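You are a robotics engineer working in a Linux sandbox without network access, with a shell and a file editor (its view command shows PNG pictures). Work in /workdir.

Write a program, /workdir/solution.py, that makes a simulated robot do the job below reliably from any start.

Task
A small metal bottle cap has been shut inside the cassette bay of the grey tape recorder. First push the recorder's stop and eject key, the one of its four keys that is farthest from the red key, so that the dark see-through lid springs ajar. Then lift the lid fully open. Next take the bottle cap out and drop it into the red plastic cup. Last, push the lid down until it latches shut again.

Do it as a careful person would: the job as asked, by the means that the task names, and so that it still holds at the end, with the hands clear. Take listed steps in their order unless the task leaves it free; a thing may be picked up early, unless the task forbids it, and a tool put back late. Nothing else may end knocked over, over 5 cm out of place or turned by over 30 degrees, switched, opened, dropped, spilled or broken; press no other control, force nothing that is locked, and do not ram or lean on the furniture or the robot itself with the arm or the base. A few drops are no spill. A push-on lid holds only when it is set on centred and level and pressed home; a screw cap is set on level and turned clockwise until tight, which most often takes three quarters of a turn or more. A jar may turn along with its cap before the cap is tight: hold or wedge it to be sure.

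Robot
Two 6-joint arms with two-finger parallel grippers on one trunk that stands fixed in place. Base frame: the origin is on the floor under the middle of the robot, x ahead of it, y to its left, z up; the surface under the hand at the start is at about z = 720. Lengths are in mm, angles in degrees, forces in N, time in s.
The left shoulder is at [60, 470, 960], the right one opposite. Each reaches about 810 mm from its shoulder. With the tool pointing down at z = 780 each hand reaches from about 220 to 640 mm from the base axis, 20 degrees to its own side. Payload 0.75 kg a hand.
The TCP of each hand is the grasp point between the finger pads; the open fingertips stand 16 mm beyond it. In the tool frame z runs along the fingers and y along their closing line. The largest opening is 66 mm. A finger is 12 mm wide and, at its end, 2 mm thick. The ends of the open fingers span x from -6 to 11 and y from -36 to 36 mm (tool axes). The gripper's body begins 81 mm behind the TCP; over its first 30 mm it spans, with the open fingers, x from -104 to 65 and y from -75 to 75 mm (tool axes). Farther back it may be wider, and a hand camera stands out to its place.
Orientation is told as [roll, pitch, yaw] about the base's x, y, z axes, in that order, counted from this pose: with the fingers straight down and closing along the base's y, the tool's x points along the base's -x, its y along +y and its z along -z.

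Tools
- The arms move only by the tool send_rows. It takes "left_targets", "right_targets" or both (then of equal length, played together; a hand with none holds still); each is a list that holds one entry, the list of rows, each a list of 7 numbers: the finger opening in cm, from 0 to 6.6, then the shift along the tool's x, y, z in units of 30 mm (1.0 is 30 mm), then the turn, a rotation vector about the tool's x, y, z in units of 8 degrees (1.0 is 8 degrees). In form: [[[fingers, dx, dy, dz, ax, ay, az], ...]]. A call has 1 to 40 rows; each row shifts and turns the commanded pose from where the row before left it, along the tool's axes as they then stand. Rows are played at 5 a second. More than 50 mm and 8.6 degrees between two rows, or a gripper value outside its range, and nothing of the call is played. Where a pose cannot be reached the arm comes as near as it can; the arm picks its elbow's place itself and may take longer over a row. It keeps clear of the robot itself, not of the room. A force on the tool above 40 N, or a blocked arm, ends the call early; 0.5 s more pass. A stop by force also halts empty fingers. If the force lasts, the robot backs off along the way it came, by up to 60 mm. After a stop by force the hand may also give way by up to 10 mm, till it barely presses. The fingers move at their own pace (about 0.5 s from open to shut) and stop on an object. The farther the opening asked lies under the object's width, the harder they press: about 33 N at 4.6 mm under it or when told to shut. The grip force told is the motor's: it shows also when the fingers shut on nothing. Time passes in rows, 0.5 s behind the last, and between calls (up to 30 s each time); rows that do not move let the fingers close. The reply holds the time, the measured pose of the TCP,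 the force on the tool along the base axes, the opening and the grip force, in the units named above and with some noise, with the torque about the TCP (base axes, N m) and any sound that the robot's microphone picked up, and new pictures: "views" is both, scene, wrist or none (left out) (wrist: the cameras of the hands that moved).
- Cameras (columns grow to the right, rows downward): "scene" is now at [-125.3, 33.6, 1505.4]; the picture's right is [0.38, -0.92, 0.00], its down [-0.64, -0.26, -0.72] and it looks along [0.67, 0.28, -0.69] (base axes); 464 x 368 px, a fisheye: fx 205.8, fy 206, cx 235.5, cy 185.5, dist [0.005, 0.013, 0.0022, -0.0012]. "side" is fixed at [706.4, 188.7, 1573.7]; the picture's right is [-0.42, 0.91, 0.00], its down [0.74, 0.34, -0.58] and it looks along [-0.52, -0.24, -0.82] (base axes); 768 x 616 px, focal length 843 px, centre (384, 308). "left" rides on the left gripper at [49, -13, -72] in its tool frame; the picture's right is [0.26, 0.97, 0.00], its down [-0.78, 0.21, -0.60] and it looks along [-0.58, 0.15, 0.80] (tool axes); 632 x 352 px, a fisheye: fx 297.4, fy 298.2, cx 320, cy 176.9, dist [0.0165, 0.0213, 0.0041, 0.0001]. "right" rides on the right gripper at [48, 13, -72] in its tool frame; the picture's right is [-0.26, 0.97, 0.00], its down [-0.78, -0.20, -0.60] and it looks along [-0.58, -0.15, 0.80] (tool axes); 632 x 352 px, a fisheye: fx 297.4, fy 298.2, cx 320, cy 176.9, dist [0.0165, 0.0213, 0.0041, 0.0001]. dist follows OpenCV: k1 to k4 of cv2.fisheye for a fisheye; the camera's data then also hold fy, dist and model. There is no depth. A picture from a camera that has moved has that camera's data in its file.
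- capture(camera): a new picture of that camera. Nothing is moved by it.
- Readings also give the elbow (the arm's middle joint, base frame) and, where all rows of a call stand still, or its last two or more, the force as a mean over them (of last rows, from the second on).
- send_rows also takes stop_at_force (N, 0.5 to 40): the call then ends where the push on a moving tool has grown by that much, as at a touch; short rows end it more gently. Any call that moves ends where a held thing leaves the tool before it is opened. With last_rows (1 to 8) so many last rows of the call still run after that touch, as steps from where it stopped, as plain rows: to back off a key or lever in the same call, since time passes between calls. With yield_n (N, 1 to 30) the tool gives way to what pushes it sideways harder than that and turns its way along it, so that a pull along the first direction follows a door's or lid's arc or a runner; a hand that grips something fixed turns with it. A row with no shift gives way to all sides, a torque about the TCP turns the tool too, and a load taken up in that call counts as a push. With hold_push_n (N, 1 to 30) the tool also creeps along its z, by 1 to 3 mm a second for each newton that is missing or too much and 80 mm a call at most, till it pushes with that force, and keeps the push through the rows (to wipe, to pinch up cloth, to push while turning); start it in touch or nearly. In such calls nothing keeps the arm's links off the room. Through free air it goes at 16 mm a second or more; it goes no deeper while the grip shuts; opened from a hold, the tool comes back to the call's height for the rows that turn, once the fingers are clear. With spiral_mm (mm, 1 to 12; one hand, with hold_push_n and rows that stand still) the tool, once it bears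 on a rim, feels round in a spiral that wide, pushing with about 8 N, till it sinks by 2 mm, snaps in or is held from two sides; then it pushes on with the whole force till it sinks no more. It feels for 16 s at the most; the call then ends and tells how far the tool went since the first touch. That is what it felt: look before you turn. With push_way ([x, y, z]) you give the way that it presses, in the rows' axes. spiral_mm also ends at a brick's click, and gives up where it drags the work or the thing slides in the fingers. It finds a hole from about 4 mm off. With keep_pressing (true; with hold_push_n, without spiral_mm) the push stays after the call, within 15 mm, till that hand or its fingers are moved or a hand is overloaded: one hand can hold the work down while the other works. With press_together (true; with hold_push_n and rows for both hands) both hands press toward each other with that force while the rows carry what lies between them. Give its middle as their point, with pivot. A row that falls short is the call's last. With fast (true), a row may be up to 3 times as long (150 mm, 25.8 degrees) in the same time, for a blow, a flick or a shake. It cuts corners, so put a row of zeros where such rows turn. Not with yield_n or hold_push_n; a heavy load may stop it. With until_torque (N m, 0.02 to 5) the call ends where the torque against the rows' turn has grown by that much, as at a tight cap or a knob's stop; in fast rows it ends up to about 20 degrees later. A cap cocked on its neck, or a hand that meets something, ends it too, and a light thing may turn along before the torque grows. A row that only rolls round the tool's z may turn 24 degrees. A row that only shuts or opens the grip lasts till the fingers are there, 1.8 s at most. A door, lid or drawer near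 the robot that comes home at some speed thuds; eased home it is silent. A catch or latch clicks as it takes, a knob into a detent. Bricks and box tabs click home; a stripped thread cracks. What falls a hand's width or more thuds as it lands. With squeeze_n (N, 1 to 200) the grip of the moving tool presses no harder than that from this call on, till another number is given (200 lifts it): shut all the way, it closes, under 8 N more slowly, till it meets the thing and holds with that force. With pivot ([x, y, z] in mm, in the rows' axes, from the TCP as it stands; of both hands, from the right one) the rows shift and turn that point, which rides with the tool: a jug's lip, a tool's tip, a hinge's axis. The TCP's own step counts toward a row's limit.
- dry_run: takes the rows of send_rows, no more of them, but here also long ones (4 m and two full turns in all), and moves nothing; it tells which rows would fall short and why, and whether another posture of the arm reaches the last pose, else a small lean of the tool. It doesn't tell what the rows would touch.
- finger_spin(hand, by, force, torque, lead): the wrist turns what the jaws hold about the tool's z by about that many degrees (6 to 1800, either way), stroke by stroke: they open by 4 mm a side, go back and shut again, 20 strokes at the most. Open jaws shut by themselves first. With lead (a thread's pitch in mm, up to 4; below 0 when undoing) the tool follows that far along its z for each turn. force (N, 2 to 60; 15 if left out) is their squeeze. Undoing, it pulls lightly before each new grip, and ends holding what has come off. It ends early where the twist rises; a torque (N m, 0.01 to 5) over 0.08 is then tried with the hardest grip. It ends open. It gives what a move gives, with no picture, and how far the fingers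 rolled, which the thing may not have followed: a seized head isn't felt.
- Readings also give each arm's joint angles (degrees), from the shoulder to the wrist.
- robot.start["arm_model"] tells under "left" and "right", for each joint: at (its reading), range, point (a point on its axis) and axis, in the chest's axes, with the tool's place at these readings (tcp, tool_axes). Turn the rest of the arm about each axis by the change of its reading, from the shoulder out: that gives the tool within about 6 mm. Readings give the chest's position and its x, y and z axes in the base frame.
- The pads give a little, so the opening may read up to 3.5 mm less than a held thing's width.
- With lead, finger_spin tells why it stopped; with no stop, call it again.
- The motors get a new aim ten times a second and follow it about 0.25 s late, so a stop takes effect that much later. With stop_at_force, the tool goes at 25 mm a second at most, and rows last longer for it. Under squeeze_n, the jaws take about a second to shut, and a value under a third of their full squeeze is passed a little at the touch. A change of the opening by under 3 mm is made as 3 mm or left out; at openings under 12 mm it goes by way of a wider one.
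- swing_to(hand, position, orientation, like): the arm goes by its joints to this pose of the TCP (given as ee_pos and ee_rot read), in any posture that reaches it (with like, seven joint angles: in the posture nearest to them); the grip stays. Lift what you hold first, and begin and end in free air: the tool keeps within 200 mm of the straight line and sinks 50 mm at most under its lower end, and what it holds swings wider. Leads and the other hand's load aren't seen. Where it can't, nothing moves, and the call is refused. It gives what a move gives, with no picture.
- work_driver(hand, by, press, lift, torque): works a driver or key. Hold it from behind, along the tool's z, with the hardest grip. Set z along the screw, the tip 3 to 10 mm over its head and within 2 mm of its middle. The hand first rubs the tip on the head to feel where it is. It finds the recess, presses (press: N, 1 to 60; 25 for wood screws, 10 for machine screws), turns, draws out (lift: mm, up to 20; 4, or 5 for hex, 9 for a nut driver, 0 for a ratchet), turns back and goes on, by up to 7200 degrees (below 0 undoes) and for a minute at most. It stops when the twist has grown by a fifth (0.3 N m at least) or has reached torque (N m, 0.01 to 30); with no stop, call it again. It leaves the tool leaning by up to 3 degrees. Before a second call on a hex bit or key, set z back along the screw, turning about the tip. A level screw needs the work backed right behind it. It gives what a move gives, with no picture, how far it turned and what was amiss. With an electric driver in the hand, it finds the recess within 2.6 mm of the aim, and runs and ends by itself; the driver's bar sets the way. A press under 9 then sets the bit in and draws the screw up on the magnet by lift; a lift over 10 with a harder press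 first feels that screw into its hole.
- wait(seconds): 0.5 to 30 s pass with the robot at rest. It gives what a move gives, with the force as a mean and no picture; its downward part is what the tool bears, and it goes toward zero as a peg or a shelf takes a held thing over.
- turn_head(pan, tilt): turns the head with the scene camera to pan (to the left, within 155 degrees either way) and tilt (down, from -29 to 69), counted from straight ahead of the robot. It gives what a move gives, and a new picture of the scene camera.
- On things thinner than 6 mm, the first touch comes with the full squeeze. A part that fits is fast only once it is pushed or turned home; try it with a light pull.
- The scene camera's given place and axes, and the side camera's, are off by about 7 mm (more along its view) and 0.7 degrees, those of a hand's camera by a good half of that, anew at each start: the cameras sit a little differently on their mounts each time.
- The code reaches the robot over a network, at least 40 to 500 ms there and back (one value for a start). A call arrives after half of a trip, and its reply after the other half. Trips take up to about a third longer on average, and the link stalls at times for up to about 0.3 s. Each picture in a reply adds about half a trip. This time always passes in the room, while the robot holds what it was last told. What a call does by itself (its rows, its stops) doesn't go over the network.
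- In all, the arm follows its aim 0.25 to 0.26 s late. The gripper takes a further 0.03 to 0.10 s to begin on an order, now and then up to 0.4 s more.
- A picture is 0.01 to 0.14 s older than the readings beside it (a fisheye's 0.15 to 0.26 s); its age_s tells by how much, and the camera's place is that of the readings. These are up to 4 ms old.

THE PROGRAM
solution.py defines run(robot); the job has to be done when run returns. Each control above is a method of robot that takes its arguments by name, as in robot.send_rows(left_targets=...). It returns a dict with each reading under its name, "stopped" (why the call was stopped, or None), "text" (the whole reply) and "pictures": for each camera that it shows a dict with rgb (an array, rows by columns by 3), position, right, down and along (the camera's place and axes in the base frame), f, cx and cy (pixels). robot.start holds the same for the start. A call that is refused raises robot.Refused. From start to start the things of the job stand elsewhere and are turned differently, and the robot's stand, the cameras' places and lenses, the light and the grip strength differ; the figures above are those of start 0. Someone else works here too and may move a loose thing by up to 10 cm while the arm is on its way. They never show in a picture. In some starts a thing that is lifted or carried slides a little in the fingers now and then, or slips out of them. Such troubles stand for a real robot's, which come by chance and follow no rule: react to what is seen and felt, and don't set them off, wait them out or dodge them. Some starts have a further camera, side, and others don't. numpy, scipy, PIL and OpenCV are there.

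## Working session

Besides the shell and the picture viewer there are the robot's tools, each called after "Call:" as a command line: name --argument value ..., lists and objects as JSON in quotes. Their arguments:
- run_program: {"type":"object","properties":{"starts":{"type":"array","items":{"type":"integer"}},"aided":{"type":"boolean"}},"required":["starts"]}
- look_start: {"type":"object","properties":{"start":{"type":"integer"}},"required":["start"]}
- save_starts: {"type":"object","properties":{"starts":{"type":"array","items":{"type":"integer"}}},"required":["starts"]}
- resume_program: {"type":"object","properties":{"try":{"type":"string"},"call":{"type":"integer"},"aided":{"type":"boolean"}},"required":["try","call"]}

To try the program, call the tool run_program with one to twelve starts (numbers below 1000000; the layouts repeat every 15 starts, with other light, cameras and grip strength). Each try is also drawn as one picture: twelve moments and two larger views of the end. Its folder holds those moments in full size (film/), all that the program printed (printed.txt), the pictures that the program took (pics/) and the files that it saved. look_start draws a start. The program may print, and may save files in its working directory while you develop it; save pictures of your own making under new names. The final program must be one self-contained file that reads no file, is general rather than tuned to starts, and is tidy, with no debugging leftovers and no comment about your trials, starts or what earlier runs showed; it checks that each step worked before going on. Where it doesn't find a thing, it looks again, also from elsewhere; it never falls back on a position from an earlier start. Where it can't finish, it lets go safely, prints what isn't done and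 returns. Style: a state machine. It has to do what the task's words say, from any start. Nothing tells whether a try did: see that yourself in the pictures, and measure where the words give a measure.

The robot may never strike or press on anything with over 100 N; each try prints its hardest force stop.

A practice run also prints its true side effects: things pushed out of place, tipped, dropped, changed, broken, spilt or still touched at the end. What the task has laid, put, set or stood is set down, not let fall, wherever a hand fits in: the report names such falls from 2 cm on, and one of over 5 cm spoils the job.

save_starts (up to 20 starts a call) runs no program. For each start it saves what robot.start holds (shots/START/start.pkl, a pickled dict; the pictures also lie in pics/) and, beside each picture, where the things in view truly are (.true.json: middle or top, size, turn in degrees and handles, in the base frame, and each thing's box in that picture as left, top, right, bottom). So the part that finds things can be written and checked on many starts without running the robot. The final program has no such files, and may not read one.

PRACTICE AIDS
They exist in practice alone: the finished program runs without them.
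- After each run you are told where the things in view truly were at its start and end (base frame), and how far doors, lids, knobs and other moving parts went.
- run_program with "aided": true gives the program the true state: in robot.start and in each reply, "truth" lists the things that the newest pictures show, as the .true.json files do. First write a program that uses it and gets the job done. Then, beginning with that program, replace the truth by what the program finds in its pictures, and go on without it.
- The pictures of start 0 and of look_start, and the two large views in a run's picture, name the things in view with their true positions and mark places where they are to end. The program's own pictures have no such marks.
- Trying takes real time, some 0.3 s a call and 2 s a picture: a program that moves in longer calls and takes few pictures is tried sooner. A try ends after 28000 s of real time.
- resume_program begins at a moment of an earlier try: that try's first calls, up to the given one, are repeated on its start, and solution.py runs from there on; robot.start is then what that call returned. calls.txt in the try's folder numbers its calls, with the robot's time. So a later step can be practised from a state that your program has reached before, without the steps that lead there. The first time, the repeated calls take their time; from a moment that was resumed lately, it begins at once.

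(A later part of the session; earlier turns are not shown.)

```bash
cd /workdir && ls && wc -l src/*.py && cat build.sh
```

```text
__pycache__
build.sh
cam.py
clear.py
cups.py
dev.py
e1.py
e2.py
e3.py
e4.py
e5.py
e6.py
ev.sh
exp1.py
exp2.py
exp3.py
final.py
final_v1.py
fit.py
from.sh
kin.py
lib.py
mkset.py
mont.py
pics
runs
shots
show.py
solution.py
src
src_v1
src_v2
start0
summ.py
t1.py
t10.py
t11.py
t12.py
t13.py
t14.py
t15.py
t16.py
t17.py
t18.py
t19.py
t2.py
t20.py
t21.py
t22.py
t23.py
t24.py
t25.py
t26.py
t27.py
t28.py
t29.py
t3.py
t30.py
t31.py
t32.py
t33.py
t34.pkl
t34.py
t35.py
t36.py
t37.py
t38.py
t39.py
t4.py
t40.py
t41.py
t42.py
t43.py
t44.py
t45.py
t46.py
t47.py
t48.py
t49.py
t5.py
t50.py
t51.py
t52.py
t6.py
t7.py
t8.py
t9.py
v
views.pkl
views2.pkl
xarm.py
xlib.py
   12 src/0_head.py
   62 src/a_geom.py
   98 src/b_pic.py
  187 src/c_fit.py
  158 src/d_arm.py
  389 src/e_world.py
  193 src/f_plan.py
  439 src/g_job.py
 1538 total
cd /workdir; cat src/*.py > final.py; if [ "$1" = dev ]; then cat final.py dev.py > solution.py; else cp final.py solution.py; fi; python3 -m py_compile solution.py
```

```bash
cd /workdir && cat src/0_head.py src/a_geom.py src/b_pic.py src/c_fit.py src/d_arm.py
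```

```text
"""Eject and open a tape recorder's lid, move the bottle cap from its bay into the red cup, and latch the lid.

The wrist camera fits an edge model of the recorder, which gives the recorder's place, the lid's angle and the
error in the hand's readings. Cap and cup are found by colour and outline. The state machine in Job picks each
step from what was last seen, so a step that fails, or a cap that slips, leads to a new look and a new attempt.
Lengths are in mm, angles in degrees, forces in N.
"""
import copy
import itertools
from collections import Counter
from dataclasses import dataclass

import cv2
import numpy as np
from scipy.optimize import least_squares
from scipy.spatial.transform import Rotation

UP = np.array([0.0, 0.0, 1.0])
TOOL_DOWN = np.diag([-1.0, 1.0, -1.0])


# ---------------------------------------------------------------- geometry

def turn(vector):
    """Rotation matrix of a rotation vector in degrees."""
    return Rotation.from_rotvec(vector, degrees=True).as_matrix()


def turn_vector(matrix):
    return Rotation.from_matrix(matrix).as_rotvec(degrees=True)


def heading(azimuth):
    return np.array([np.cos(np.radians(azimuth)), np.sin(np.radians(azimuth)), 0.0])


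def azimuth_of(vector):
    return np.degrees(np.arctan2(vector[1], vector[0]))


def unit(vectors):
    return vectors / np.maximum(np.linalg.norm(vectors, axis=-1, keepdims=True), 1e-9)


class Pose:
    """A place and three axes; pose(points) maps its own coordinates outward."""

    def __init__(self, place=(0, 0, 0), axes=np.eye(3)):
        self.place, self.axes = np.array(place, float), np.array(axes, float)

    def __call__(self, points):
        return np.asarray(points, float) @ self.axes.T + self.place

    def __mul__(self, other):
        return Pose(self(other.place), self.axes @ other.axes)

    def inverse(self):
        return Pose(-self.place @ self.axes, self.axes.T)

    def shifted(self, shift):
        return Pose(self.place + shift, self.axes)

    def way_to(self, other, step, turn_step):
        """Evenly spaced poses up to and including the other one."""
        shift, swing = other.place - self.place, turn_vector(self.axes.T @ other.axes)
        count = int(np.ceil(max(np.linalg.norm(shift) / step, np.linalg.norm(swing) / turn_step, 1e-6)))
        return [Pose(self.place + shift * k / count, self.axes @ turn(swing * k / count))
                for k in range(1, count + 1)]


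def hand_at(tip, lean=0.0, toward=0.0, yaw=0.0):
    """TCP pose with the fingertips at tip and the fingers leaning toward an azimuth."""
    axes = turn(heading(toward - 90) * lean) @ turn(UP * yaw) @ TOOL_DOWN
    return Pose(np.asarray(tip, float) - 16 * axes[:, 2], axes)


# ---------------------------------------------------------------- pictures

class Picture:
    """A camera picture with its lens model and its edge maps."""
    DIRECTIONS = 12
    MARGIN = 64
    LENS_FIELD = 1.16

    def __init__(self, data):
        self.rgb = np.asarray(data["rgb"], np.uint8)
        axes = np.array([data["right"], data["down"], data["along"]], float).T
        self.pose = Pose(data["position"], Rotation.from_matrix(axes).as_matrix())
        self.focal = np.array([data["f"], data.get("fy", data["f"])], float)
        self.centre = np.array([data["cx"], data["cy"]], float)
        self.dist = np.array(data["dist"], float) if data.get("model") == "fisheye" else None
        grid = np.stack(np.meshgrid(*map(np.arange, self.rgb.shape[1::-1])), -1)
        self.hidden = np.linalg.norm((grid - self.centre) / self.focal, axis=-1) > self.LENS_FIELD
        self.hidden &= self.dist is not None
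        logs = np.log(self.rgb.astype(np.float32) + 25)
        red, green, blue = logs.transpose(2, 0, 1)
        planes = np.dstack([logs.mean(2), 1.5 * (red - blue), 1.5 * green - 0.75 * (red + blue)])
        self.planes = cv2.GaussianBlur(planes, (0, 0), 0.9)
        self.slopes = [cv2.Sobel(self.planes, cv2.CV_32F, 1 - k, k) / 8 for k in (0, 1)]
        self.maps = {}

    def bend(self, angle):
        square = angle * angle
        k = self.dist
        return 1 + square * (k[0] + square * (k[1] + square * (k[2] + square * k[3])))

    def pixels(self, points):
        """Pixels of points given in the camera's own axes."""
        radius = np.maximum(np.hypot(points[..., 0], points[..., 1]), 1e-9)
        angle = np.arctan2(radius, points[..., 2])
        spread = np.tan(np.minimum(angle, 1.5)) if self.dist is None else angle * self.bend(angle)
        return points[..., :2] * (spread / radius)[..., None] * self.focal + self.centre

    def rays(self, pixels):
        """Unit rays of pixels, in the camera's own axes."""
        flat = (np.asarray(pixels, float) - self.centre) / self.focal
        spread = np.linalg.norm(flat, axis=-1, keepdims=True)
        angle = np.arctan(spread)
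        if self.dist is not None:
            for _ in range(10):
                angle = spread / self.bend(angle)
        return np.concatenate([unit(flat) * np.sin(angle), np.cos(angle)], -1)

    def shows(self, pixels, hidden=None):
        hidden = self.hidden if hidden is None else hidden
        height, width = hidden.shape
        column, row = np.moveaxis(np.round(pixels).astype(int), -1, 0)
        inside = (column > 2) & (column < width - 3) & (row > 2) & (row < height - 3)
        return inside & ~hidden[row.clip(0, height - 1), column.clip(0, width - 1)]

    @staticmethod
    def sample(image, pixels):
        pixels = pixels.astype(np.float32)
        return cv2.remap(image, pixels[..., 0], pixels[..., 1], cv2.INTER_LINEAR)

    @staticmethod
    def edge_strength(slope_x, slope_y, normal_x, normal_y):
        across = np.linalg.norm(slope_x * normal_x + slope_y * normal_y, axis=-1)
        along = np.linalg.norm(slope_x * normal_y - slope_y * normal_x, axis=-1)
        return np.maximum(across - 1.5 * along, 0)

    def edge_map(self, index):
        """Padded map of how much more each place looks like an edge of one direction than its surroundings."""
        if index not in self.maps:
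            angle = np.pi * index / self.DIRECTIONS
            edge = self.edge_strength(*self.slopes, np.float32(np.cos(angle)), np.float32(np.sin(angle)))
            edge = cv2.GaussianBlur(edge / (edge + 0.03), (0, 0), 1.3)
            edge = (edge - cv2.blur(edge, (21, 21))) * ~self.hidden
            self.maps[index] = np.pad(edge, self.MARGIN)
        return self.maps[index]

    def shift_scores(self, pixels, normals, reach):
        """Summed edge evidence for every whole-pixel shift of the given edge points."""
        total = np.zeros((2 * reach + 1,) * 2, np.float32)
        bins = np.round(np.arctan2(normals[:, 1], normals[:, 0]) / np.pi * self.DIRECTIONS).astype(int)
        corners = np.round(pixels).astype(int) + self.MARGIN - reach
        for (column, row), index in zip(corners, bins % self.DIRECTIONS):
            window = self.edge_map(index)[max(row, 0):row + len(total), max(column, 0):column + len(total)]
            if window.shape == total.shape:
                total += window
        return total

    def nearest_edges(self, pixels, normals, spread):
        """Offset along each normal to the likeliest edge, and the weight of that edge."""
        offsets = np.arange(-2.5 * spread - 1, 2.5 * spread + 1.01, 0.25)
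        probes = pixels[:, None] + normals[:, None] * offsets[:, None]
        edge = self.edge_strength(*(self.sample(slope, probes) for slope in self.slopes),
                                  normals[:, None, :1], normals[:, None, 1:])
        peak = (edge >= np.roll(edge, 1, 1)) & (edge > np.roll(edge, -1, 1))
        peak[:, [0, -1]] = False
        weight = peak * edge / (edge + 0.03) * np.exp(-0.5 * (offsets / spread) ** 2)
        return offsets[weight.argmax(1)], weight.max(1)


# ---------------------------------------------------------------- edge fitting

@dataclass
class Fit:
    values: np.ndarray
    covariance: np.ndarray
    seen: int = 0
    quality: float = 0.0
    merit: float = -np.inf


class EdgeFitter:
    """Fits the values of a model to the edges in a picture, given a Gaussian prior.

    The function edges maps values to edge points and their directions, in the camera's axes;
    the function visible tells which of those points the camera can see.
    """

    def __init__(self, picture, edges, guess, covariance, visible=lambda values: True):
        self.picture, self.edges, self.visible = picture, edges, visible
        self.guess, self.covariance = np.array(guess, float), covariance
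        self.stiffness = np.linalg.inv(covariance)

    def pixels(self, values):
        return self.picture.pixels(self.edges(values)[0])

    def outline(self, values, clip=True):
        points, directions = self.edges(values)
        pixels = self.picture.pixels(points)
        tangents = unit(self.picture.pixels(points + 0.5 * directions) - pixels)
        used = self.visible(values) & (self.picture.shows(pixels) if clip else points[:, 2] > 0)
        return used, pixels[used], tangents[used] @ [[0, 1], [-1, 0]]

    def motion(self, values, used):
        """How the used pixels move with each value."""
        base = self.pixels(values)[used]
        return np.stack([(self.pixels(values + step)[used] - base) / 0.01
                         for step in 0.01 * np.eye(len(values))], -1)

    def candidates(self, count, draws):
        """Best values among draws from the prior, each slid over the picture as a whole."""
        used, pixels, normals = self.outline(self.guess)
        if used.sum() < 12:
            return []
        slide = self.motion(self.guess, used).mean(0)
        scatter = slide @ self.covariance @ slide.T
        gain = self.covariance @ slide.T @ np.linalg.inv(scatter)
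        reach = int(np.clip(3.5 * np.sqrt(scatter.diagonal().max()), 5, 50))
        shifts = np.stack(np.meshgrid(*[np.arange(-reach, reach + 1)] * 2), -1)
        unlikely = np.einsum("...i,ij,...j", shifts, np.linalg.inv(scatter), shifts)
        steps = np.random.default_rng(0).multivariate_normal(0 * self.guess, self.covariance, draws)
        steps[0] = 0
        found = []
        for step in steps - steps @ slide.T @ gain.T:
            used, pixels, normals = self.outline(self.guess + step, clip=False)
            scores = self.picture.shift_scores(pixels[::2], normals[::2], reach) - 0.1 * unlikely
            best = np.unravel_index(scores.argmax(), scores.shape)
            found.append((scores[best], self.guess + step + gain @ shifts[best]))
        return [values for _, values in sorted(found, key=lambda item: -item[0])[:count]]

    def refine(self, values):
        values = np.array(values)
        for spread in (4, 3, 3, 2, 2, 1.5, 1.5, 1.2, 1.2):
            used, pixels, normals = self.outline(values)
            if used.sum() < 12:
                return Fit(self.guess, self.covariance)
            offsets, weights = self.picture.nearest_edges(pixels, normals, spread)
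            slope = np.einsum("ij,ijk->ik", normals, self.motion(values, used))
            weighted = slope.T * weights * 0.3 / spread ** 2
            covariance = np.linalg.inv(weighted @ slope + self.stiffness)
            values += covariance @ (weighted @ offsets + self.stiffness @ (self.guess - values))
        strain = (values - self.guess) @ self.stiffness @ (values - self.guess)
        return Fit(values, covariance, used.sum(), weights.mean(), (weights - 0.2).sum() - 0.4 * strain)

    def solve(self, count=6, draws=60):
        fits = [self.refine(values) for values in [self.guess] + self.candidates(count, draws)]
        return max(fits, key=lambda fit: fit.merit)


def line_points(lines, spacing):
    """Points along straight lines, and the direction at each."""
    points, directions = [], []
    for start, end in np.array(lines, float):
        count = max(2, int(np.linalg.norm(end - start) / spacing))
        points.append(start + (end - start) * np.linspace(0, 1, count + 2)[1:-1, None])
        directions.append(np.tile(unit(end - start), (count, 1)))
    return np.vstack(points), np.vstack(directions)


def box_lines(low, high):
    """The edges of a box that are long enough to be seen."""
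    corners = np.unique([[(low, high)[k >> axis & 1][axis] for axis in range(3)] for k in range(8)], axis=0)
    return [(a, b) for a, b in itertools.combinations(corners, 2)
            if np.count_nonzero(a - b) == 1 and np.abs(a - b).sum() > 12]


def box_hides(low, high, points, eye):
    way = eye - points + 1e-9
    near, far = (np.add(low, 0.3) - points) / way, (np.subtract(high, 0.3) - points) / way
    enter, leave = np.minimum(near, far).max(1), np.maximum(near, far).min(1)
    return (enter < leave) & (leave > 0) & (enter < 1)


# ---------------------------------------------------------------- shapes

class Fingers:
    """The fingers in the tool's axes, with the middle of their tips at x = 0."""
    CAMERA_SHIFT = np.array([-4.7, 0.0, 0.0])
    LINES = [((-4.8, -0.4, 15.8), (-20.6, 3.7, -30)), ((-4.8, -0.4, 15.8), (4.8, -0.4, 16)),
             ((4.8, 0.9, 16), (10, 12, -10))]
    PARTS = [[(-5, -0.5, 16), (5, -0.5, 16), (5, 1, 16), (-28, 4, -50), (-21, 20.5, -30),
              (14, 4, -30), (14, 20.5, -30)],
             [(13, 3, -28), (13, 21, -28), (23, 4, -41), (23, 23, -41), (24, 4, -52), (24, 23, -52),
              (-33, 4, -58), (-33, 23, -58), (-25, 4, -75), (15, 4, -75), (15, 23, -75)]]
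    HELD = [(-16, -8, 10), (-16, 8, 10), (0, -17, 14), (0, 17, 14), (18, -9, 20), (18, 9, 20)]
    BODY = [((-25, -76, -99), (15, 76, -73)), ((41, -26, -93), (64, 26, -70)), ((-112, -26, -125), (-62, 26, -88)),
            ((-35, -35, -230), (35, 35, -99))]

    @staticmethod
    def opened(points, opening, side):
        return (np.asarray(points, float) + [0, opening / 2, 0]) * [1, side, 1]

    @classmethod
    def tips(cls, opening):
        return np.vstack([cls.opened(cls.PARTS[0][:3], opening, side) for side in (-1, 1)])

    @classmethod
    def edges(cls, opening):
        return line_points(np.vstack([cls.opened(cls.LINES, opening, side) for side in (-1, 1)]), 1.5)

    @classmethod
    def mask(cls, picture, mount, opening, holding):
        """The part of a picture that the fingers and what they hold cover."""
        mask = np.zeros(picture.hidden.shape, np.uint8)
        parts = [cls.opened(part, opening, side) for part in cls.PARTS for side in (-1, 1)]
        for part in parts + [cls.HELD] * holding:
            points = line_points(list(itertools.combinations(part, 2)), 2)[0]
            pixels = picture.pixels(mount.inverse()(points)).astype(np.int32)
            cv2.fillConvexPoly(mask, cv2.convexHull(pixels), 1)
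        return cv2.dilate(mask, cv2.getStructuringElement(cv2.MORPH_ELLIPSE, (15, 15))) > 0


class Recorder:
    """The recorder about the middle of its top: x toward the keys, y from the red key to the eject key."""
    HEIGHT = 52.0
    CASE = (-124.5, -74.5, -16.7), (124.5, 74.5, 0)
    KEYS = [((79, y - 11.4, 0), (105.5, y + 11.4, 9)) for y in (-51, -17, 17, 51)]
    DISPLAY = (-58.8, 8, 0), (-42.2, 63.7, 0)
    BAY = (-22, -63.5, 0), (58.5, 63.5, 0)
    PLATE = (0, -70.4, -0.5), (84.5, 70.4, 1.5)
    TAB = (81, -19.6, 1.5), (87.5, 19.6, 14)
    EJECT_KEY = np.array([92.0, 51.0, 9.0])
    BAY_FLOOR = -18.0
    SOLIDS = [((-124.5, -74.5, -52), (124.5, 74.5, -22)),
              ((58.5, -74.5, -52), (124.5, 74.5, 0)), ((52, -63.5, -52), (60, 63.5, -8)),
              ((-124.5, -74.5, -52), (-22, 74.5, 0)), ((-24, -63.5, -52), (-16, 63.5, -13)),
              ((-24, 63.5, -52), (60, 74.5, 0)), ((-24, -74.5, -52), (60, -63.5, 0)),
              *(((x, y, -52), (x + 17, y + 13, -5)) for x in (-23, 42) for y in (-64.5, 51.5)),
              ((12.8, 18.8, -30), (17.2, 23.2, -8)), ((12.8, -23.2, -30), (17.2, -18.8, -8))]

    def __init__(self):
        def outline(boxes, spacing):
            return line_points([line for box in boxes for line in box_lines(*box)], spacing)
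        self.body = [outline([self.CASE], 5), outline(self.KEYS, 3.5), outline([self.DISPLAY], 4),
                     outline([self.BAY], 4)]
        self.lid = [outline([self.PLATE], 6), outline([self.TAB], 3.5)]
        parts = [len(points) for points, _ in self.body + self.lid]
        self.in_bay = np.repeat([False, False, False, True, False, False], parts)
        self.on_lid = np.repeat([False, False, False, False, True, True], parts)
        self.points, self.directions = (np.vstack(column) for column in zip(*self.body + self.lid))

    @staticmethod
    def lid_pose(angle):
        return Pose([-20, 0, 2], turn([0, -angle, 0]))

    def edges(self, angle):
        lid, moves = self.lid_pose(angle), self.on_lid[:, None]
        return (np.where(moves, lid(self.points), self.points),
                np.where(moves, self.directions @ lid.axes.T, self.directions))

    def visible(self, angle, eye):
        points, to_lid = self.edges(angle)[0], self.lid_pose(angle).inverse()
        hidden = [box_hides(*box, points, eye) for box in [self.CASE] + self.KEYS]
        hidden += [box_hides(*box, to_lid(points), to_lid(eye)) for box in (self.PLATE, self.TAB)]
        return ~np.any(hidden, 0) & ~(self.in_bay & (angle < 45))


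# ---------------------------------------------------------------- the arm

class OutOfReach(Exception):
    pass


class Arm:
    """Moves one hand through poses as the motors read them, leading each joint by its friction."""
    JOINTS = [0, 1, 3, 4, 5, 6]
    EASY_ELBOW = 52.0

    def __init__(self, robot, side):
        self.robot, self.side, self.reply = robot, side, robot.start
        model, chest = robot.start["arm_model"][side], np.array(robot.start["chest position"])
        self.zero = np.array(model["at"])[self.JOINTS]
        self.limits = np.array(model["range"])[self.JOINTS]
        self.limits[2, 0] += 14
        self.pivots = np.array(model["point"])[self.JOINTS] + chest
        self.joint_axes = unit(np.array(model["axis"])[self.JOINTS])
        self.tool = Pose(model["tcp"] + chest, Rotation.from_matrix(np.transpose(model["tool_axes"])).as_matrix())
        self.shoulder = self.pivots[1]
        self.span = np.linalg.norm(np.diff(self.pivots[[1, 2, 4]], axis=0), axis=1).sum()
        self.camera = self.pose.inverse() * Picture(robot.start["pictures"][side]).pose
        self.mirror = np.array([1, 1 if side == "right" else -1, 1])
        self.command, self.opening = self.pose, 66.0
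        self.sense, self.bias = np.zeros(6), np.zeros(6)
        self.heard = ""

    def read(self, name):
        return self.reply[f"{self.side}_{name}"]

    @property
    def pose(self):
        axes = Rotation.from_euler("xyz", self.read("ee_rot"), degrees=True).as_matrix() @ TOOL_DOWN
        return Pose(self.read("ee_pos"), axes)

    @property
    def width(self):
        return self.read("gripper_width")

    @property
    def holding(self):
        return self.opening == 0 and self.width > 15 and "left the tool" not in str(self.reply.get("stopped"))

    @property
    def angles(self):
        angles = np.array(self.read("joint angles"))[self.JOINTS]
        return self.solve(self.pose, angles, margin=-np.inf)

    def forward(self, angles):
        """Tool pose and Jacobian (per degree) at the given joint angles."""
        link, pivots, axes = Pose(), [], []
        swings = turn(self.joint_axes * (angles - self.zero)[:, None])
        for pivot, axis, swing in zip(self.pivots, self.joint_axes, swings):
            pivots.append(link(pivot))
            axes.append(link.axes @ axis)
            link = link * Pose(pivot - swing @ pivot, swing)
        tool = link * self.tool
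        return tool, np.vstack([np.radians(np.cross(axes, tool.place - pivots)).T, np.transpose(axes)])

    def solve(self, pose, angles=None, margin=1.0):
        """Joint angles of a pose that stay a margin within their limits."""
        if angles is None:
            waist = azimuth_of(pose([0, 0, -200]) - self.shoulder)
            spin = (waist - azimuth_of(pose.axes[:, 1]) + 270) % 360 - 180
            angles = [waist * self.mirror[1], 35, 70, 0, 70, spin * self.mirror[1]]
        angles = np.array(angles, float)
        for _ in range(40):
            tool, jacobian = self.forward(angles)
            miss = np.r_[pose.place - tool.place, turn_vector(pose.axes @ tool.axes.T)]
            if np.abs(miss).max() < 0.02:
                break
            step = np.linalg.solve(jacobian.T @ jacobian + 1e-3 * np.eye(6), jacobian.T @ miss)
            angles += step * min(1, 12 / np.abs(step).max())
        spare = np.minimum(angles - self.limits[:, 0], self.limits[:, 1] - angles).min()
        if (spare if np.abs(miss).max() < 0.5 else -180) < margin:
            raise OutOfReach
        return angles

    def toward(self, place):
        return azimuth_of(place - self.shoulder)

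    def elbow(self, *poses):
        """The least bend of the elbow at these poses; zero if one is out of reach."""
        if any(np.linalg.norm(pose([0, 0, -200]) - self.shoulder) > self.span for pose in poses):
            return 0
        try:
            return min(self.solve(pose, margin=4)[2] for pose in poses)
        except OutOfReach:
            return 0

    def lead(self, angles):
        """How far each joint must be told to go beyond its aim, against sag and friction."""
        stretch = np.linalg.norm((self.forward(angles)[0]([0, 0, -200]) - self.shoulder)[:2])
        sag = np.array([0, -stretch / 315, -0.2, 0.1, 0, 0])
        friction = np.array([0.15, stretch / 415, 0.38, 0.15, 0.28, 0.2])
        return sag + self.bias + self.sense * friction

    def send(self, poses, hold=0, **options):
        rows = []
        for pose in poses:
            for part in self.command.way_to(pose, 45, 8):
                step = self.command.inverse() * part
                rows.append([*step.place / 30, *turn_vector(step.axes) / 8])
                self.command = part
        rows = [[self.opening / 10] + [float(value) for value in row] for row in rows + [[0] * 6] * hold]
        self.heard = ""
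        for first in range(0, len(rows), 40):
            self.reply = self.robot.send_rows(**{f"{self.side}_targets": [rows[first:first + 40]]}, **options)
            self.heard += str(self.reply.get("heard") or "")
            if self.reply["stopped"] or any("out of reach" in key for key in self.reply):
                self.command = self.forward(self.angles + self.lead(self.angles))[0]
                return False
        return True

    def follow(self, path, free=True, hold=1):
        """Go through joint angles; in free air, learn from where the arm comes to rest."""
        last, poses = self.angles, []
        for angles in path:
            moved = np.abs(angles - last) > 0.08
            self.sense = np.where(moved, np.sign(angles - last), self.sense)
            last = np.where(moved, angles, last)
            poses.append(self.forward(angles + self.lead(angles))[0])
        done = self.send(poses, hold)
        if done and free:
            self.bias = np.clip(self.bias + 0.6 * (path[-1] - self.angles), -0.6, 0.6)
        return done

    def move(self, *poses, step=20.0, free=True, hold=1):
        """Go in straight lines, step mm to a row."""
        last, path = self.pose, [self.angles]
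        for pose in poses:
            for part in last.way_to(pose, step, min(6.0, step / 2)):
                path.append(self.solve(part, path[-1]))
            last = pose
        return self.follow(path[1:], free, hold)

    def joint_path(self, *poses):
        """Joint angles that run evenly from pose to pose, for long ways and turns."""
        path = [self.angles]
        for last, pose in zip((self.pose,) + poses, poses):
            end = self.solve(pose)
            count = max(np.abs(end - path[-1]).max() / 6, np.linalg.norm(pose.place - last.place) / 25, 1)
            path.extend(np.linspace(path[-1], end, int(count) + 1)[1:])
        return path[1:]

    def settle(self):
        """Command the present pose outright, so that the commanded pose is known exactly."""
        pose = self.pose
        self.reply = self.robot.swing_to(hand=self.side, position=pose.place.tolist(),
                                         orientation=list(self.read("ee_rot")), like=list(self.read("joint angles")))
        self.command = self.pose if self.reply["stopped"] else pose

    def grip(self, opening, squeeze=None):
        self.opening = opening
        self.send([], hold=7 if squeeze else 4, **({"squeeze_n": squeeze} if squeeze else {}))
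```

```bash
cd /workdir && cat src/e_world.py
```

```text
# ---------------------------------------------------------------- what is known of the scene

def circle(radius, height, count=48):
    angles = np.linspace(0, 2 * np.pi, count, endpoint=False)
    return np.c_[radius * np.cos(angles), radius * np.sin(angles), np.full(count, height)]


def redness(rgb):
    red, green, blue = np.moveaxis(rgb.astype(np.float32), -1, 0)
    return (red - green - 0.5 * np.abs(green - blue)) / (red + green + blue + 30)


def greenness(rgb):
    red, green, blue = np.moveaxis(rgb.astype(np.float32), -1, 0)
    return (green - np.maximum(red, blue)) / (red + green + blue + 20)


def yellowness(rgb):
    red, green, blue = np.moveaxis(rgb.astype(np.float32), -1, 0)
    return (np.minimum(red, green) - blue) / 255


def coolness(rgb):
    red, green, blue = np.moveaxis(np.log(rgb.astype(np.float32) + 25), -1, 0)
    return np.minimum((green + blue) / 2 - red, green - np.median(green) + 0.3)


def paleness(rgb):
    return rgb.min(-1) / 255


@dataclass
class Round:
    """A round thing that stands upright within some tilt, and whose colour lies above one of the thresholds."""
    foot_radius: float
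    top_radius: float
    height: float
    tilt: float
    colour: object
    thresholds: tuple

    @property
    def hull(self):
        return np.vstack([circle(self.foot_radius, 0), circle(self.top_radius, self.height)])


CUP = Round(27.5, 36.5, 100, 0.2, redness, (0.16, 0.11, 0.24))
CAP = Round(15.5, 13.4, 6, 4, greenness, (0.10, 0.06))
UPTURNED_CAP_ON_WOOD = Round(13.4, 15.5, 6, 4, coolness, np.arange(-0.27, 0.02, 0.04))
UPTURNED_CAP = Round(13.4, 15.5, 6, 4, paleness, np.arange(0.2, 0.96, 0.06))
CAP_LINER = Round(12.5, 12.5, 1, 4, paleness, np.arange(0.5, 0.96, 0.06))
CAP_LOOKS = CAP, UPTURNED_CAP_ON_WOOD, UPTURNED_CAP, CAP_LINER
CAP_RIM = 15.7
BOTTLE_LID = Round(15.5, 15.5, 13, 0.2, yellowness, (0.3, 0.22, 0.15))
BOTTLE_RADIUS, BOTTLE_HEIGHT = 32.0, 216.0
CLUTTER_HEIGHT = 30.0


class World:
    """Kalman estimate of the recorder, its lid and the error in the hand's readings."""
    PLACE, YAW, LID, SHIFT, TILT = slice(0, 3), 3, 4, slice(5, 8), slice(8, 11)
    TABLE = 720.0

    def __init__(self, robot, arm):
        self.robot, self.recorder = robot, Recorder()
        self.values = np.zeros(11)
        self.values[2] = self.TABLE + Recorder.HEIGHT
        self.covariance = np.diag(np.array([20, 20, 4, 6, 1, 6, 6, 6, 3, 3, 3.0]) ** 2)
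        self.cup = self.bottle = self.picture = None
        self.use(arm)

    def use(self, arm):
        """See through this arm's camera from now on; nothing is known yet of its error."""
        self.arm, self.told, self.told_mount = arm, arm.pose, arm.camera
        self.mount, self.mount_quality = self.told_mount.shifted(Fingers.CAMERA_SHIFT), 0.5
        self.expect(range(5, 11), 0, [6, 6, 6, 3, 3, 3])

    @property
    def calibrated(self):
        return self.mount_quality > 0.68

    @property
    def table(self):
        return self.values[2] - Recorder.HEIGHT

    @property
    def lid(self):
        return self.values[self.LID]

    def with_lid(self, angle):
        """The same world as it would be with the lid at another angle."""
        world = copy.copy(self)
        world.values = self.values.copy()
        world.values[self.LID] = angle
        return world

    def frame(self, values=None):
        values = self.values if values is None else values
        return Pose(values[self.PLACE], turn(UP * values[self.YAW]))

    def true_pose(self, told, values=None):
        values = self.values if values is None else values
        return Pose(told.place + values[self.SHIFT], turn(values[self.TILT]) @ told.axes)

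    def told_pose(self, true):
        return Pose(true.place - self.values[self.SHIFT], turn(-self.values[self.TILT]) @ true.axes)

    def hand(self):
        return self.true_pose(self.arm.pose)

    def camera(self, values=None):
        return self.true_pose(self.told, values) * self.mount

    def loosen(self, index, spread):
        self.covariance[index, index] += np.square(spread)

    def expect(self, index, value, spread):
        """Forget what was known of some values, and take this instead."""
        self.covariance[index, :] = self.covariance[:, index] = 0
        self.values[index], self.covariance[index, index] = value, np.square(spread)

    def capture(self, mask=True):
        """Take a wrist picture; the hand's error may have drifted with the way gone since the last one."""
        self.picture = Picture(self.robot.capture(camera=self.arm.side)["pictures"][self.arm.side])
        if mask:
            self.picture.hidden |= Fingers.mask(self.picture, self.mount, self.arm.width, self.arm.holding)
        told = self.picture.pose * self.told_mount.inverse()
        gone = self.told.inverse() * told
        way = min(np.linalg.norm(gone.place) + 2 * np.linalg.norm(turn_vector(gone.axes)), 300)
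        self.loosen([5, 6, 7], 1.2 + way / 90)
        self.loosen([8, 9, 10], 0.4 + way / 200)
        self.loosen([0, 1, 3], 0.3)
        self.told = told

    def calibrate(self):
        """Find how the camera sits on the hand from the edges of the open fingers."""
        self.capture(mask=False)
        points, directions = Fingers.edges(self.arm.width)
        nominal = self.told_mount.shifted(Fingers.CAMERA_SHIFT)

        def mount(values):
            return Pose(nominal.place + values[:3], turn(values[3:]) @ nominal.axes)

        def edges(values):
            view = mount(values).inverse()
            return view(points), directions @ view.axes.T

        fit = EdgeFitter(self.picture, edges, np.zeros(6), np.diag([20, 16, 25, 0.16, 0.16, 0.16])).solve(20, 500)
        if fit.quality > self.mount_quality:
            self.mount, self.mount_quality = mount(fit.values), fit.quality

    def fitter(self, values, covariance):
        def edges(values):
            points, directions = self.recorder.edges(values[self.LID])
            view = self.camera(values).inverse() * self.frame(values)
            return view(points), directions @ view.axes.T

        def visible(values):
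            return self.recorder.visible(values[self.LID], self.frame(values).inverse()(self.camera(values).place))

        return EdgeFitter(self.picture, edges, values, covariance, visible)

    def believable(self, fit):
        """Enough edges match, and the red key, if in view, is the reddest of the keys."""
        if fit.seen < 30 or fit.quality < 0.42:
            return False
        view = self.camera(fit.values).inverse() * self.frame(fit.values)
        reds = []
        for low, high in Recorder.KEYS:
            pixels = self.picture.pixels(view(np.random.default_rng(0).uniform(low, high, (200, 3))))
            pixels = pixels[self.picture.shows(pixels)]
            colours = self.picture.sample(self.picture.rgb, pixels[None])[0] if len(pixels) > 120 else None
            reds.append(np.nan if colours is None else np.percentile(redness(colours), 85))
        return not (reds[0] < 0.02 or any(red > 0.08 for red in reds[1:]))

    def adopt(self, fit):
        if not self.believable(fit):
            return False
        self.values, self.covariance = fit.values, fit.covariance
        return True

    def track(self):
        """Update from the latest picture; False if the recorder is not seen where it was."""
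        return self.adopt(self.fitter(self.values, self.covariance).solve())

    def track_lid(self, angles, spread):
        """Update from the latest picture, trying the lid at several angles."""
        fits = []
        for angle in angles:
            self.expect(self.LID, angle, spread)
            fits.append(self.fitter(self.values, self.covariance).solve(3))
        return self.adopt(max(fits, key=lambda fit: fit.merit))

    def from_above(self, middle, reach, scale):
        """The latest picture as seen from straight above, true to scale at the height of the middle."""
        grid = np.stack(np.meshgrid(*[np.arange(-reach, reach + 1) * scale] * 2), -1)
        points = middle + np.dstack([grid, np.zeros(grid.shape[:2])])
        pixels = self.picture.pixels(self.camera().inverse()(points))
        smooth = cv2.GaussianBlur(self.picture.rgb, (0, 0), 0.8)
        plan = Picture({"rgb": self.picture.sample(smooth, pixels), "position": middle, "f": 1, "cx": 0, "cy": 0,
                        "right": [1, 0, 0], "down": [0, 1, 0], "along": [0, 0, 1]})
        plan.hidden = cv2.dilate(np.uint8(~self.picture.shows(pixels)), np.ones((5, 5))) > 0
        return plan

    def search(self, reach=130, scale=2.5):
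        """Look for the recorder anywhere in the latest picture, turned any way."""
        self.expect([2, 5, 6, 7], [self.TABLE + Recorder.HEIGHT, 0, 0, 0], 6)
        camera = self.camera()
        ray = camera.axes @ self.picture.rays(self.picture.centre * [1, 0.6])
        middle = camera.place + ray * (self.values[2] - camera.place[2]) / ray[2]
        plan = self.from_above(middle, reach, scale)
        points, directions = self.recorder.edges(self.lid)
        flat = (self.recorder.visible(self.lid, np.array([100, 0, 1e4])) & (np.abs(points[:, 2] - 4) < 6)
                & (np.abs(directions[:, 2]) < 0.5))
        hints = []
        for yaw in range(-180, 180, 5):
            spin = turn(UP * yaw)[:2].T
            scores = plan.shift_scores(points[flat] @ spin / scale + reach,
                                       np.cross(directions[flat], UP) @ spin, reach)
            row, column = np.unravel_index(scores.argmax(), scores.shape)
            hints.append((scores.max(), *middle[:2] + (np.array([column, row]) - reach) * scale, yaw))
        fits = []
        for _, *hint in sorted(hints, reverse=True)[:6]:
            self.expect([0, 1, self.YAW], hint, [8, 8, 3])
            fits.append(self.fitter(self.values, self.covariance).solve(3))
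        fits = [fit for fit in fits if fit.seen > 150 and self.believable(fit)]
        return bool(fits) and self.adopt(max(fits, key=lambda fit: fit.merit))

    def in_view(self, points):
        """The share of these points that the latest picture shows."""
        return self.picture.shows(self.picture.pixels(self.camera().inverse()(points))).mean()

    def region(self, points):
        """The part of the latest picture that the hull of these points covers and the fingers leave free."""
        outline = cv2.convexHull(np.int32(np.round(self.picture.pixels(self.camera().inverse()(points)))))
        covered = cv2.fillConvexPoly(np.zeros(self.picture.hidden.shape, np.uint8), outline, 1)
        return (covered > 0) & ~self.picture.hidden

    def blobs(self, thing, allowed, together):
        """Outlines of the patches of the thing's colour, and if asked of all of them together."""
        colour = thing.colour(cv2.GaussianBlur(self.picture.rgb, (0, 0), 0.8))
        for threshold in thing.thresholds:
            mask = cv2.morphologyEx(np.uint8((colour > threshold) & allowed), cv2.MORPH_CLOSE, np.ones((5, 5)))
            contours = cv2.findContours(mask, cv2.RETR_LIST, cv2.CHAIN_APPROX_NONE)[0]
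            contours = [contour for contour in contours if cv2.contourArea(contour, oriented=True) < -60]
            yield from (contour[:, 0].astype(float) for contour in contours)
            if together and len(contours) > 1:
                yield np.vstack(contours)[:, 0].astype(float)

    def fit_round(self, thing, normals, extent, guess, spread):
        """Foot, outline and misfit of a thing that reaches this far along each normal in the picture."""
        view, hull = self.camera().inverse(), thing.hull - UP * thing.height / 2

        def outline(values):
            return self.picture.pixels(view(hull @ turn([*values[3:], 0]).T + values[:3] + UP * thing.height / 2))

        def misfit(values):
            level = guess[2] + thing.foot_radius * np.sin(np.radians(np.hypot(*values[3:])))
            return np.r_[((outline(values) @ normals.T).max(0) - extent) / 2, (values[2] - level) / spread,
                         values[3:] / thing.tilt]

        fit = least_squares(misfit, [*guess, 0, 0], loss="soft_l1", max_nfev=30)
        likely = abs(fit.fun[-3]) < 3 and np.hypot(*fit.fun[-2:]) < 7
        return fit.x[:3], outline(fit.x), 2 * np.percentile(np.abs(fit.fun[:-3]), 80) if likely else np.inf

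    def find_round(self, thing, level, spread, near=None):
        """Feet of all blobs in the latest picture that have the thing's shape and size, the best first."""
        picture, camera, hull = self.picture, self.camera(), thing.hull
        normals, found = circle(1, 0, 36)[:, :2], []
        allowed = ~picture.hidden if near is None else self.region(hull * [1.8, 1.8, 1] + near)
        free = cv2.erode(np.uint8(np.pad(allowed, 1)), np.ones((7, 7)))[1:-1, 1:-1] > 0
        for pixels in self.blobs(thing, allowed, near is not None):
            extremes = pixels[(pixels @ normals.T).argmax(0)]
            clear = free[tuple(extremes[:, ::-1].astype(int).T)]
            ray = camera.axes @ picture.rays(extremes.mean(0))
            if clear.sum() < (22 if near is None else 10) or ray[2] > -0.2:
                continue
            guess = camera.place + ray * (level + thing.height / 2 - camera.place[2]) / ray[2] - UP * thing.height / 2
            size = np.ptp(picture.pixels(camera.inverse()(hull + guess)), axis=0).mean()
            if not (0.75 if near is None else 0.5) < np.ptp(pixels, axis=0).mean() / size < 1.4:
                continue
            extent = (extremes * normals).sum(1) - 0.3
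            foot, outline, error = self.fit_round(thing, normals[clear], extent[clear], guess, spread)
            error /= 0.6 + 0.03 * size
            share = cv2.contourArea(np.float32(pixels)) / cv2.contourArea(cv2.convexHull(np.float32(outline)))
            if error < 1 and (near is not None or share > 0.7):
                found.append((error + 10 / clear.sum(), foot))
        return [foot for _, foot in sorted(found, key=lambda item: item[0])]

    def support(self, place):
        """Height of what a small thing would lie on at this place."""
        local = self.frame().inverse()(place)[:2]
        for (low, high), depth in ((Recorder.BAY, -Recorder.BAY_FLOOR), (Recorder.CASE, 0)):
            if np.all((local > np.add(low[:2], -2)) & (local < np.add(high[:2], 2))):
                return self.values[2] - depth
        return self.table

    def in_bay(self, foot):
        return self.table < self.support(foot) < self.values[2]

    def contrast(self, foot):
        """How much a cap-sized patch at this place differs in colour from what lies on nearly all sides of it."""
        picture, view = self.picture, self.camera().inverse()
        inner, outer = (picture.sample(picture.planes, picture.pixels(view(foot + circle(radius, 3)))[None])[0]
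                        for radius in (7, 23))
        return np.percentile(np.linalg.norm(outer - np.median(inner, axis=0), axis=1), 20)

    def find_caps(self):
        """Feet of what looks like a bottle cap in the bay, on the recorder or on the table, the likeliest first."""
        levels, found = self.values[2] + np.array([Recorder.BAY_FLOOR, 0, -Recorder.HEIGHT]), []
        for look, level in itertools.product(CAP_LOOKS, levels):
            for foot in self.find_round(look, level, 3):
                foot[2] = level
                steep = unit(self.camera().place - foot)[2] > 0.5
                if (steep and abs(self.support(foot) - level) < 1 and self.contrast(foot) > 0.18
                        and all(np.linalg.norm(foot - other) > 15 for other in found)):
                    found.append(foot)
        return found

    def find_rim(self, foot, spread):
        """The foot of an upturned cap near this place, by the edge of its rim, as a list of one or none."""
        view, rim = self.camera().inverse(), circle(CAP_RIM, CAP.height, 96)

        def edges(values):
            rise = CAP_RIM * np.sin(np.radians(np.hypot(*values[3:])))
            pose = view * Pose(values[:3] + UP * rise, turn([*values[3:], 0]))
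            return pose(rim), unit(np.cross(UP, rim)) @ pose.axes.T

        fit = EdgeFitter(self.picture, edges, [*foot, 0, 0], np.diag(np.square([5, 5, spread, 16, 16]))).solve(8, 200)
        return [fit.values[:3]] if fit.quality > 0.5 and fit.seen > 40 else []

    def find_cap_again(self, foot, reach, level=None):
        """The cap's foot from the latest picture, within reach of where it was; None if it is not there."""
        height = np.zeros(len(self.values))
        height[[2, 7]] = 1, -1
        spread = 1.5 + np.sqrt(height @ self.covariance @ height) if level is None else 1
        level = self.support(foot) if level is None else level
        feet = self.find_round(CAP, level, spread, near=foot) or self.find_rim([*foot[:2], level], spread)
        return next((found for found in feet if np.linalg.norm(found - foot) < reach), None)

    def sight(self):
        """A function that tells what share of some points the camera would show from a pose of the hand."""
        covered = Fingers.mask(self.picture, self.mount, self.arm.width, self.arm.holding)

        def share(hand, points):
            return self.picture.shows(self.picture.pixels((hand * self.mount).inverse()(points)), covered).mean()

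        return share

    def clutter(self, foot):
        """A function that tells how far points lie from the black and the white things around a cap on the table."""
        if self.support(foot) > self.table:
            return lambda points: np.inf
        picture, view = self.picture, self.camera().inverse()
        smooth, cap = cv2.GaussianBlur(picture.rgb, (0, 0), 1), self.region(foot + CAP.hull * 1.3)
        ground = np.percentile(smooth.max(-1)[self.region(foot + circle(45, 0)) & ~cap], 65)
        odd = (smooth.max(-1) < 0.4 * ground) | (smooth.min(-1) > max(1.3 * ground, 170))
        odd = cv2.morphologyEx(np.uint8(odd & ~cap & ~picture.hidden), cv2.MORPH_OPEN, np.ones((3, 3)))
        distance = cv2.distanceTransform(1 - odd, cv2.DIST_L2, 3) - cv2.distanceTransform(odd, cv2.DIST_L2, 3)

        def gap(points):
            points = view(points[points[:, 2] < foot[2] + CLUTTER_HEIGHT])
            pixels = picture.pixels(points)
            gaps = picture.sample(distance, pixels[None])[0] * np.linalg.norm(points, axis=1) / picture.focal[0]
            return gaps[picture.shows(pixels)].min(initial=np.inf)

        return gap

    def note_bottle(self):
        for foot in self.find_round(BOTTLE_LID, self.table + BOTTLE_HEIGHT - BOTTLE_LID.height, 3)[:1]:
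            self.bottle = np.r_[foot[:2], self.table]

    def note_cup(self):
        """Update the cup's place from the latest picture; False if it is not seen."""
        feet = [] if self.cup is None else self.find_round(CUP, self.table, 6, near=self.cup)
        feet = feet or self.find_round(CUP, self.table, 15)
        self.cup = np.r_[feet[0][:2], self.table] if feet else None
        return bool(feet)

    def cup_evenness(self):
        """How evenly red the cup's floor is: near 1 when it is bare, far less when something lies on it."""
        floor = self.region(self.cup + circle(CUP.foot_radius - 6, 8))
        floor &= self.region(self.cup + circle(CUP.top_radius - 5, CUP.height))
        if floor.sum() < 100:
            return 1.0
        least, most = np.percentile(redness(cv2.GaussianBlur(self.picture.rgb, (0, 0), 1.2))[floor], [3, 90])
        return least / most
```

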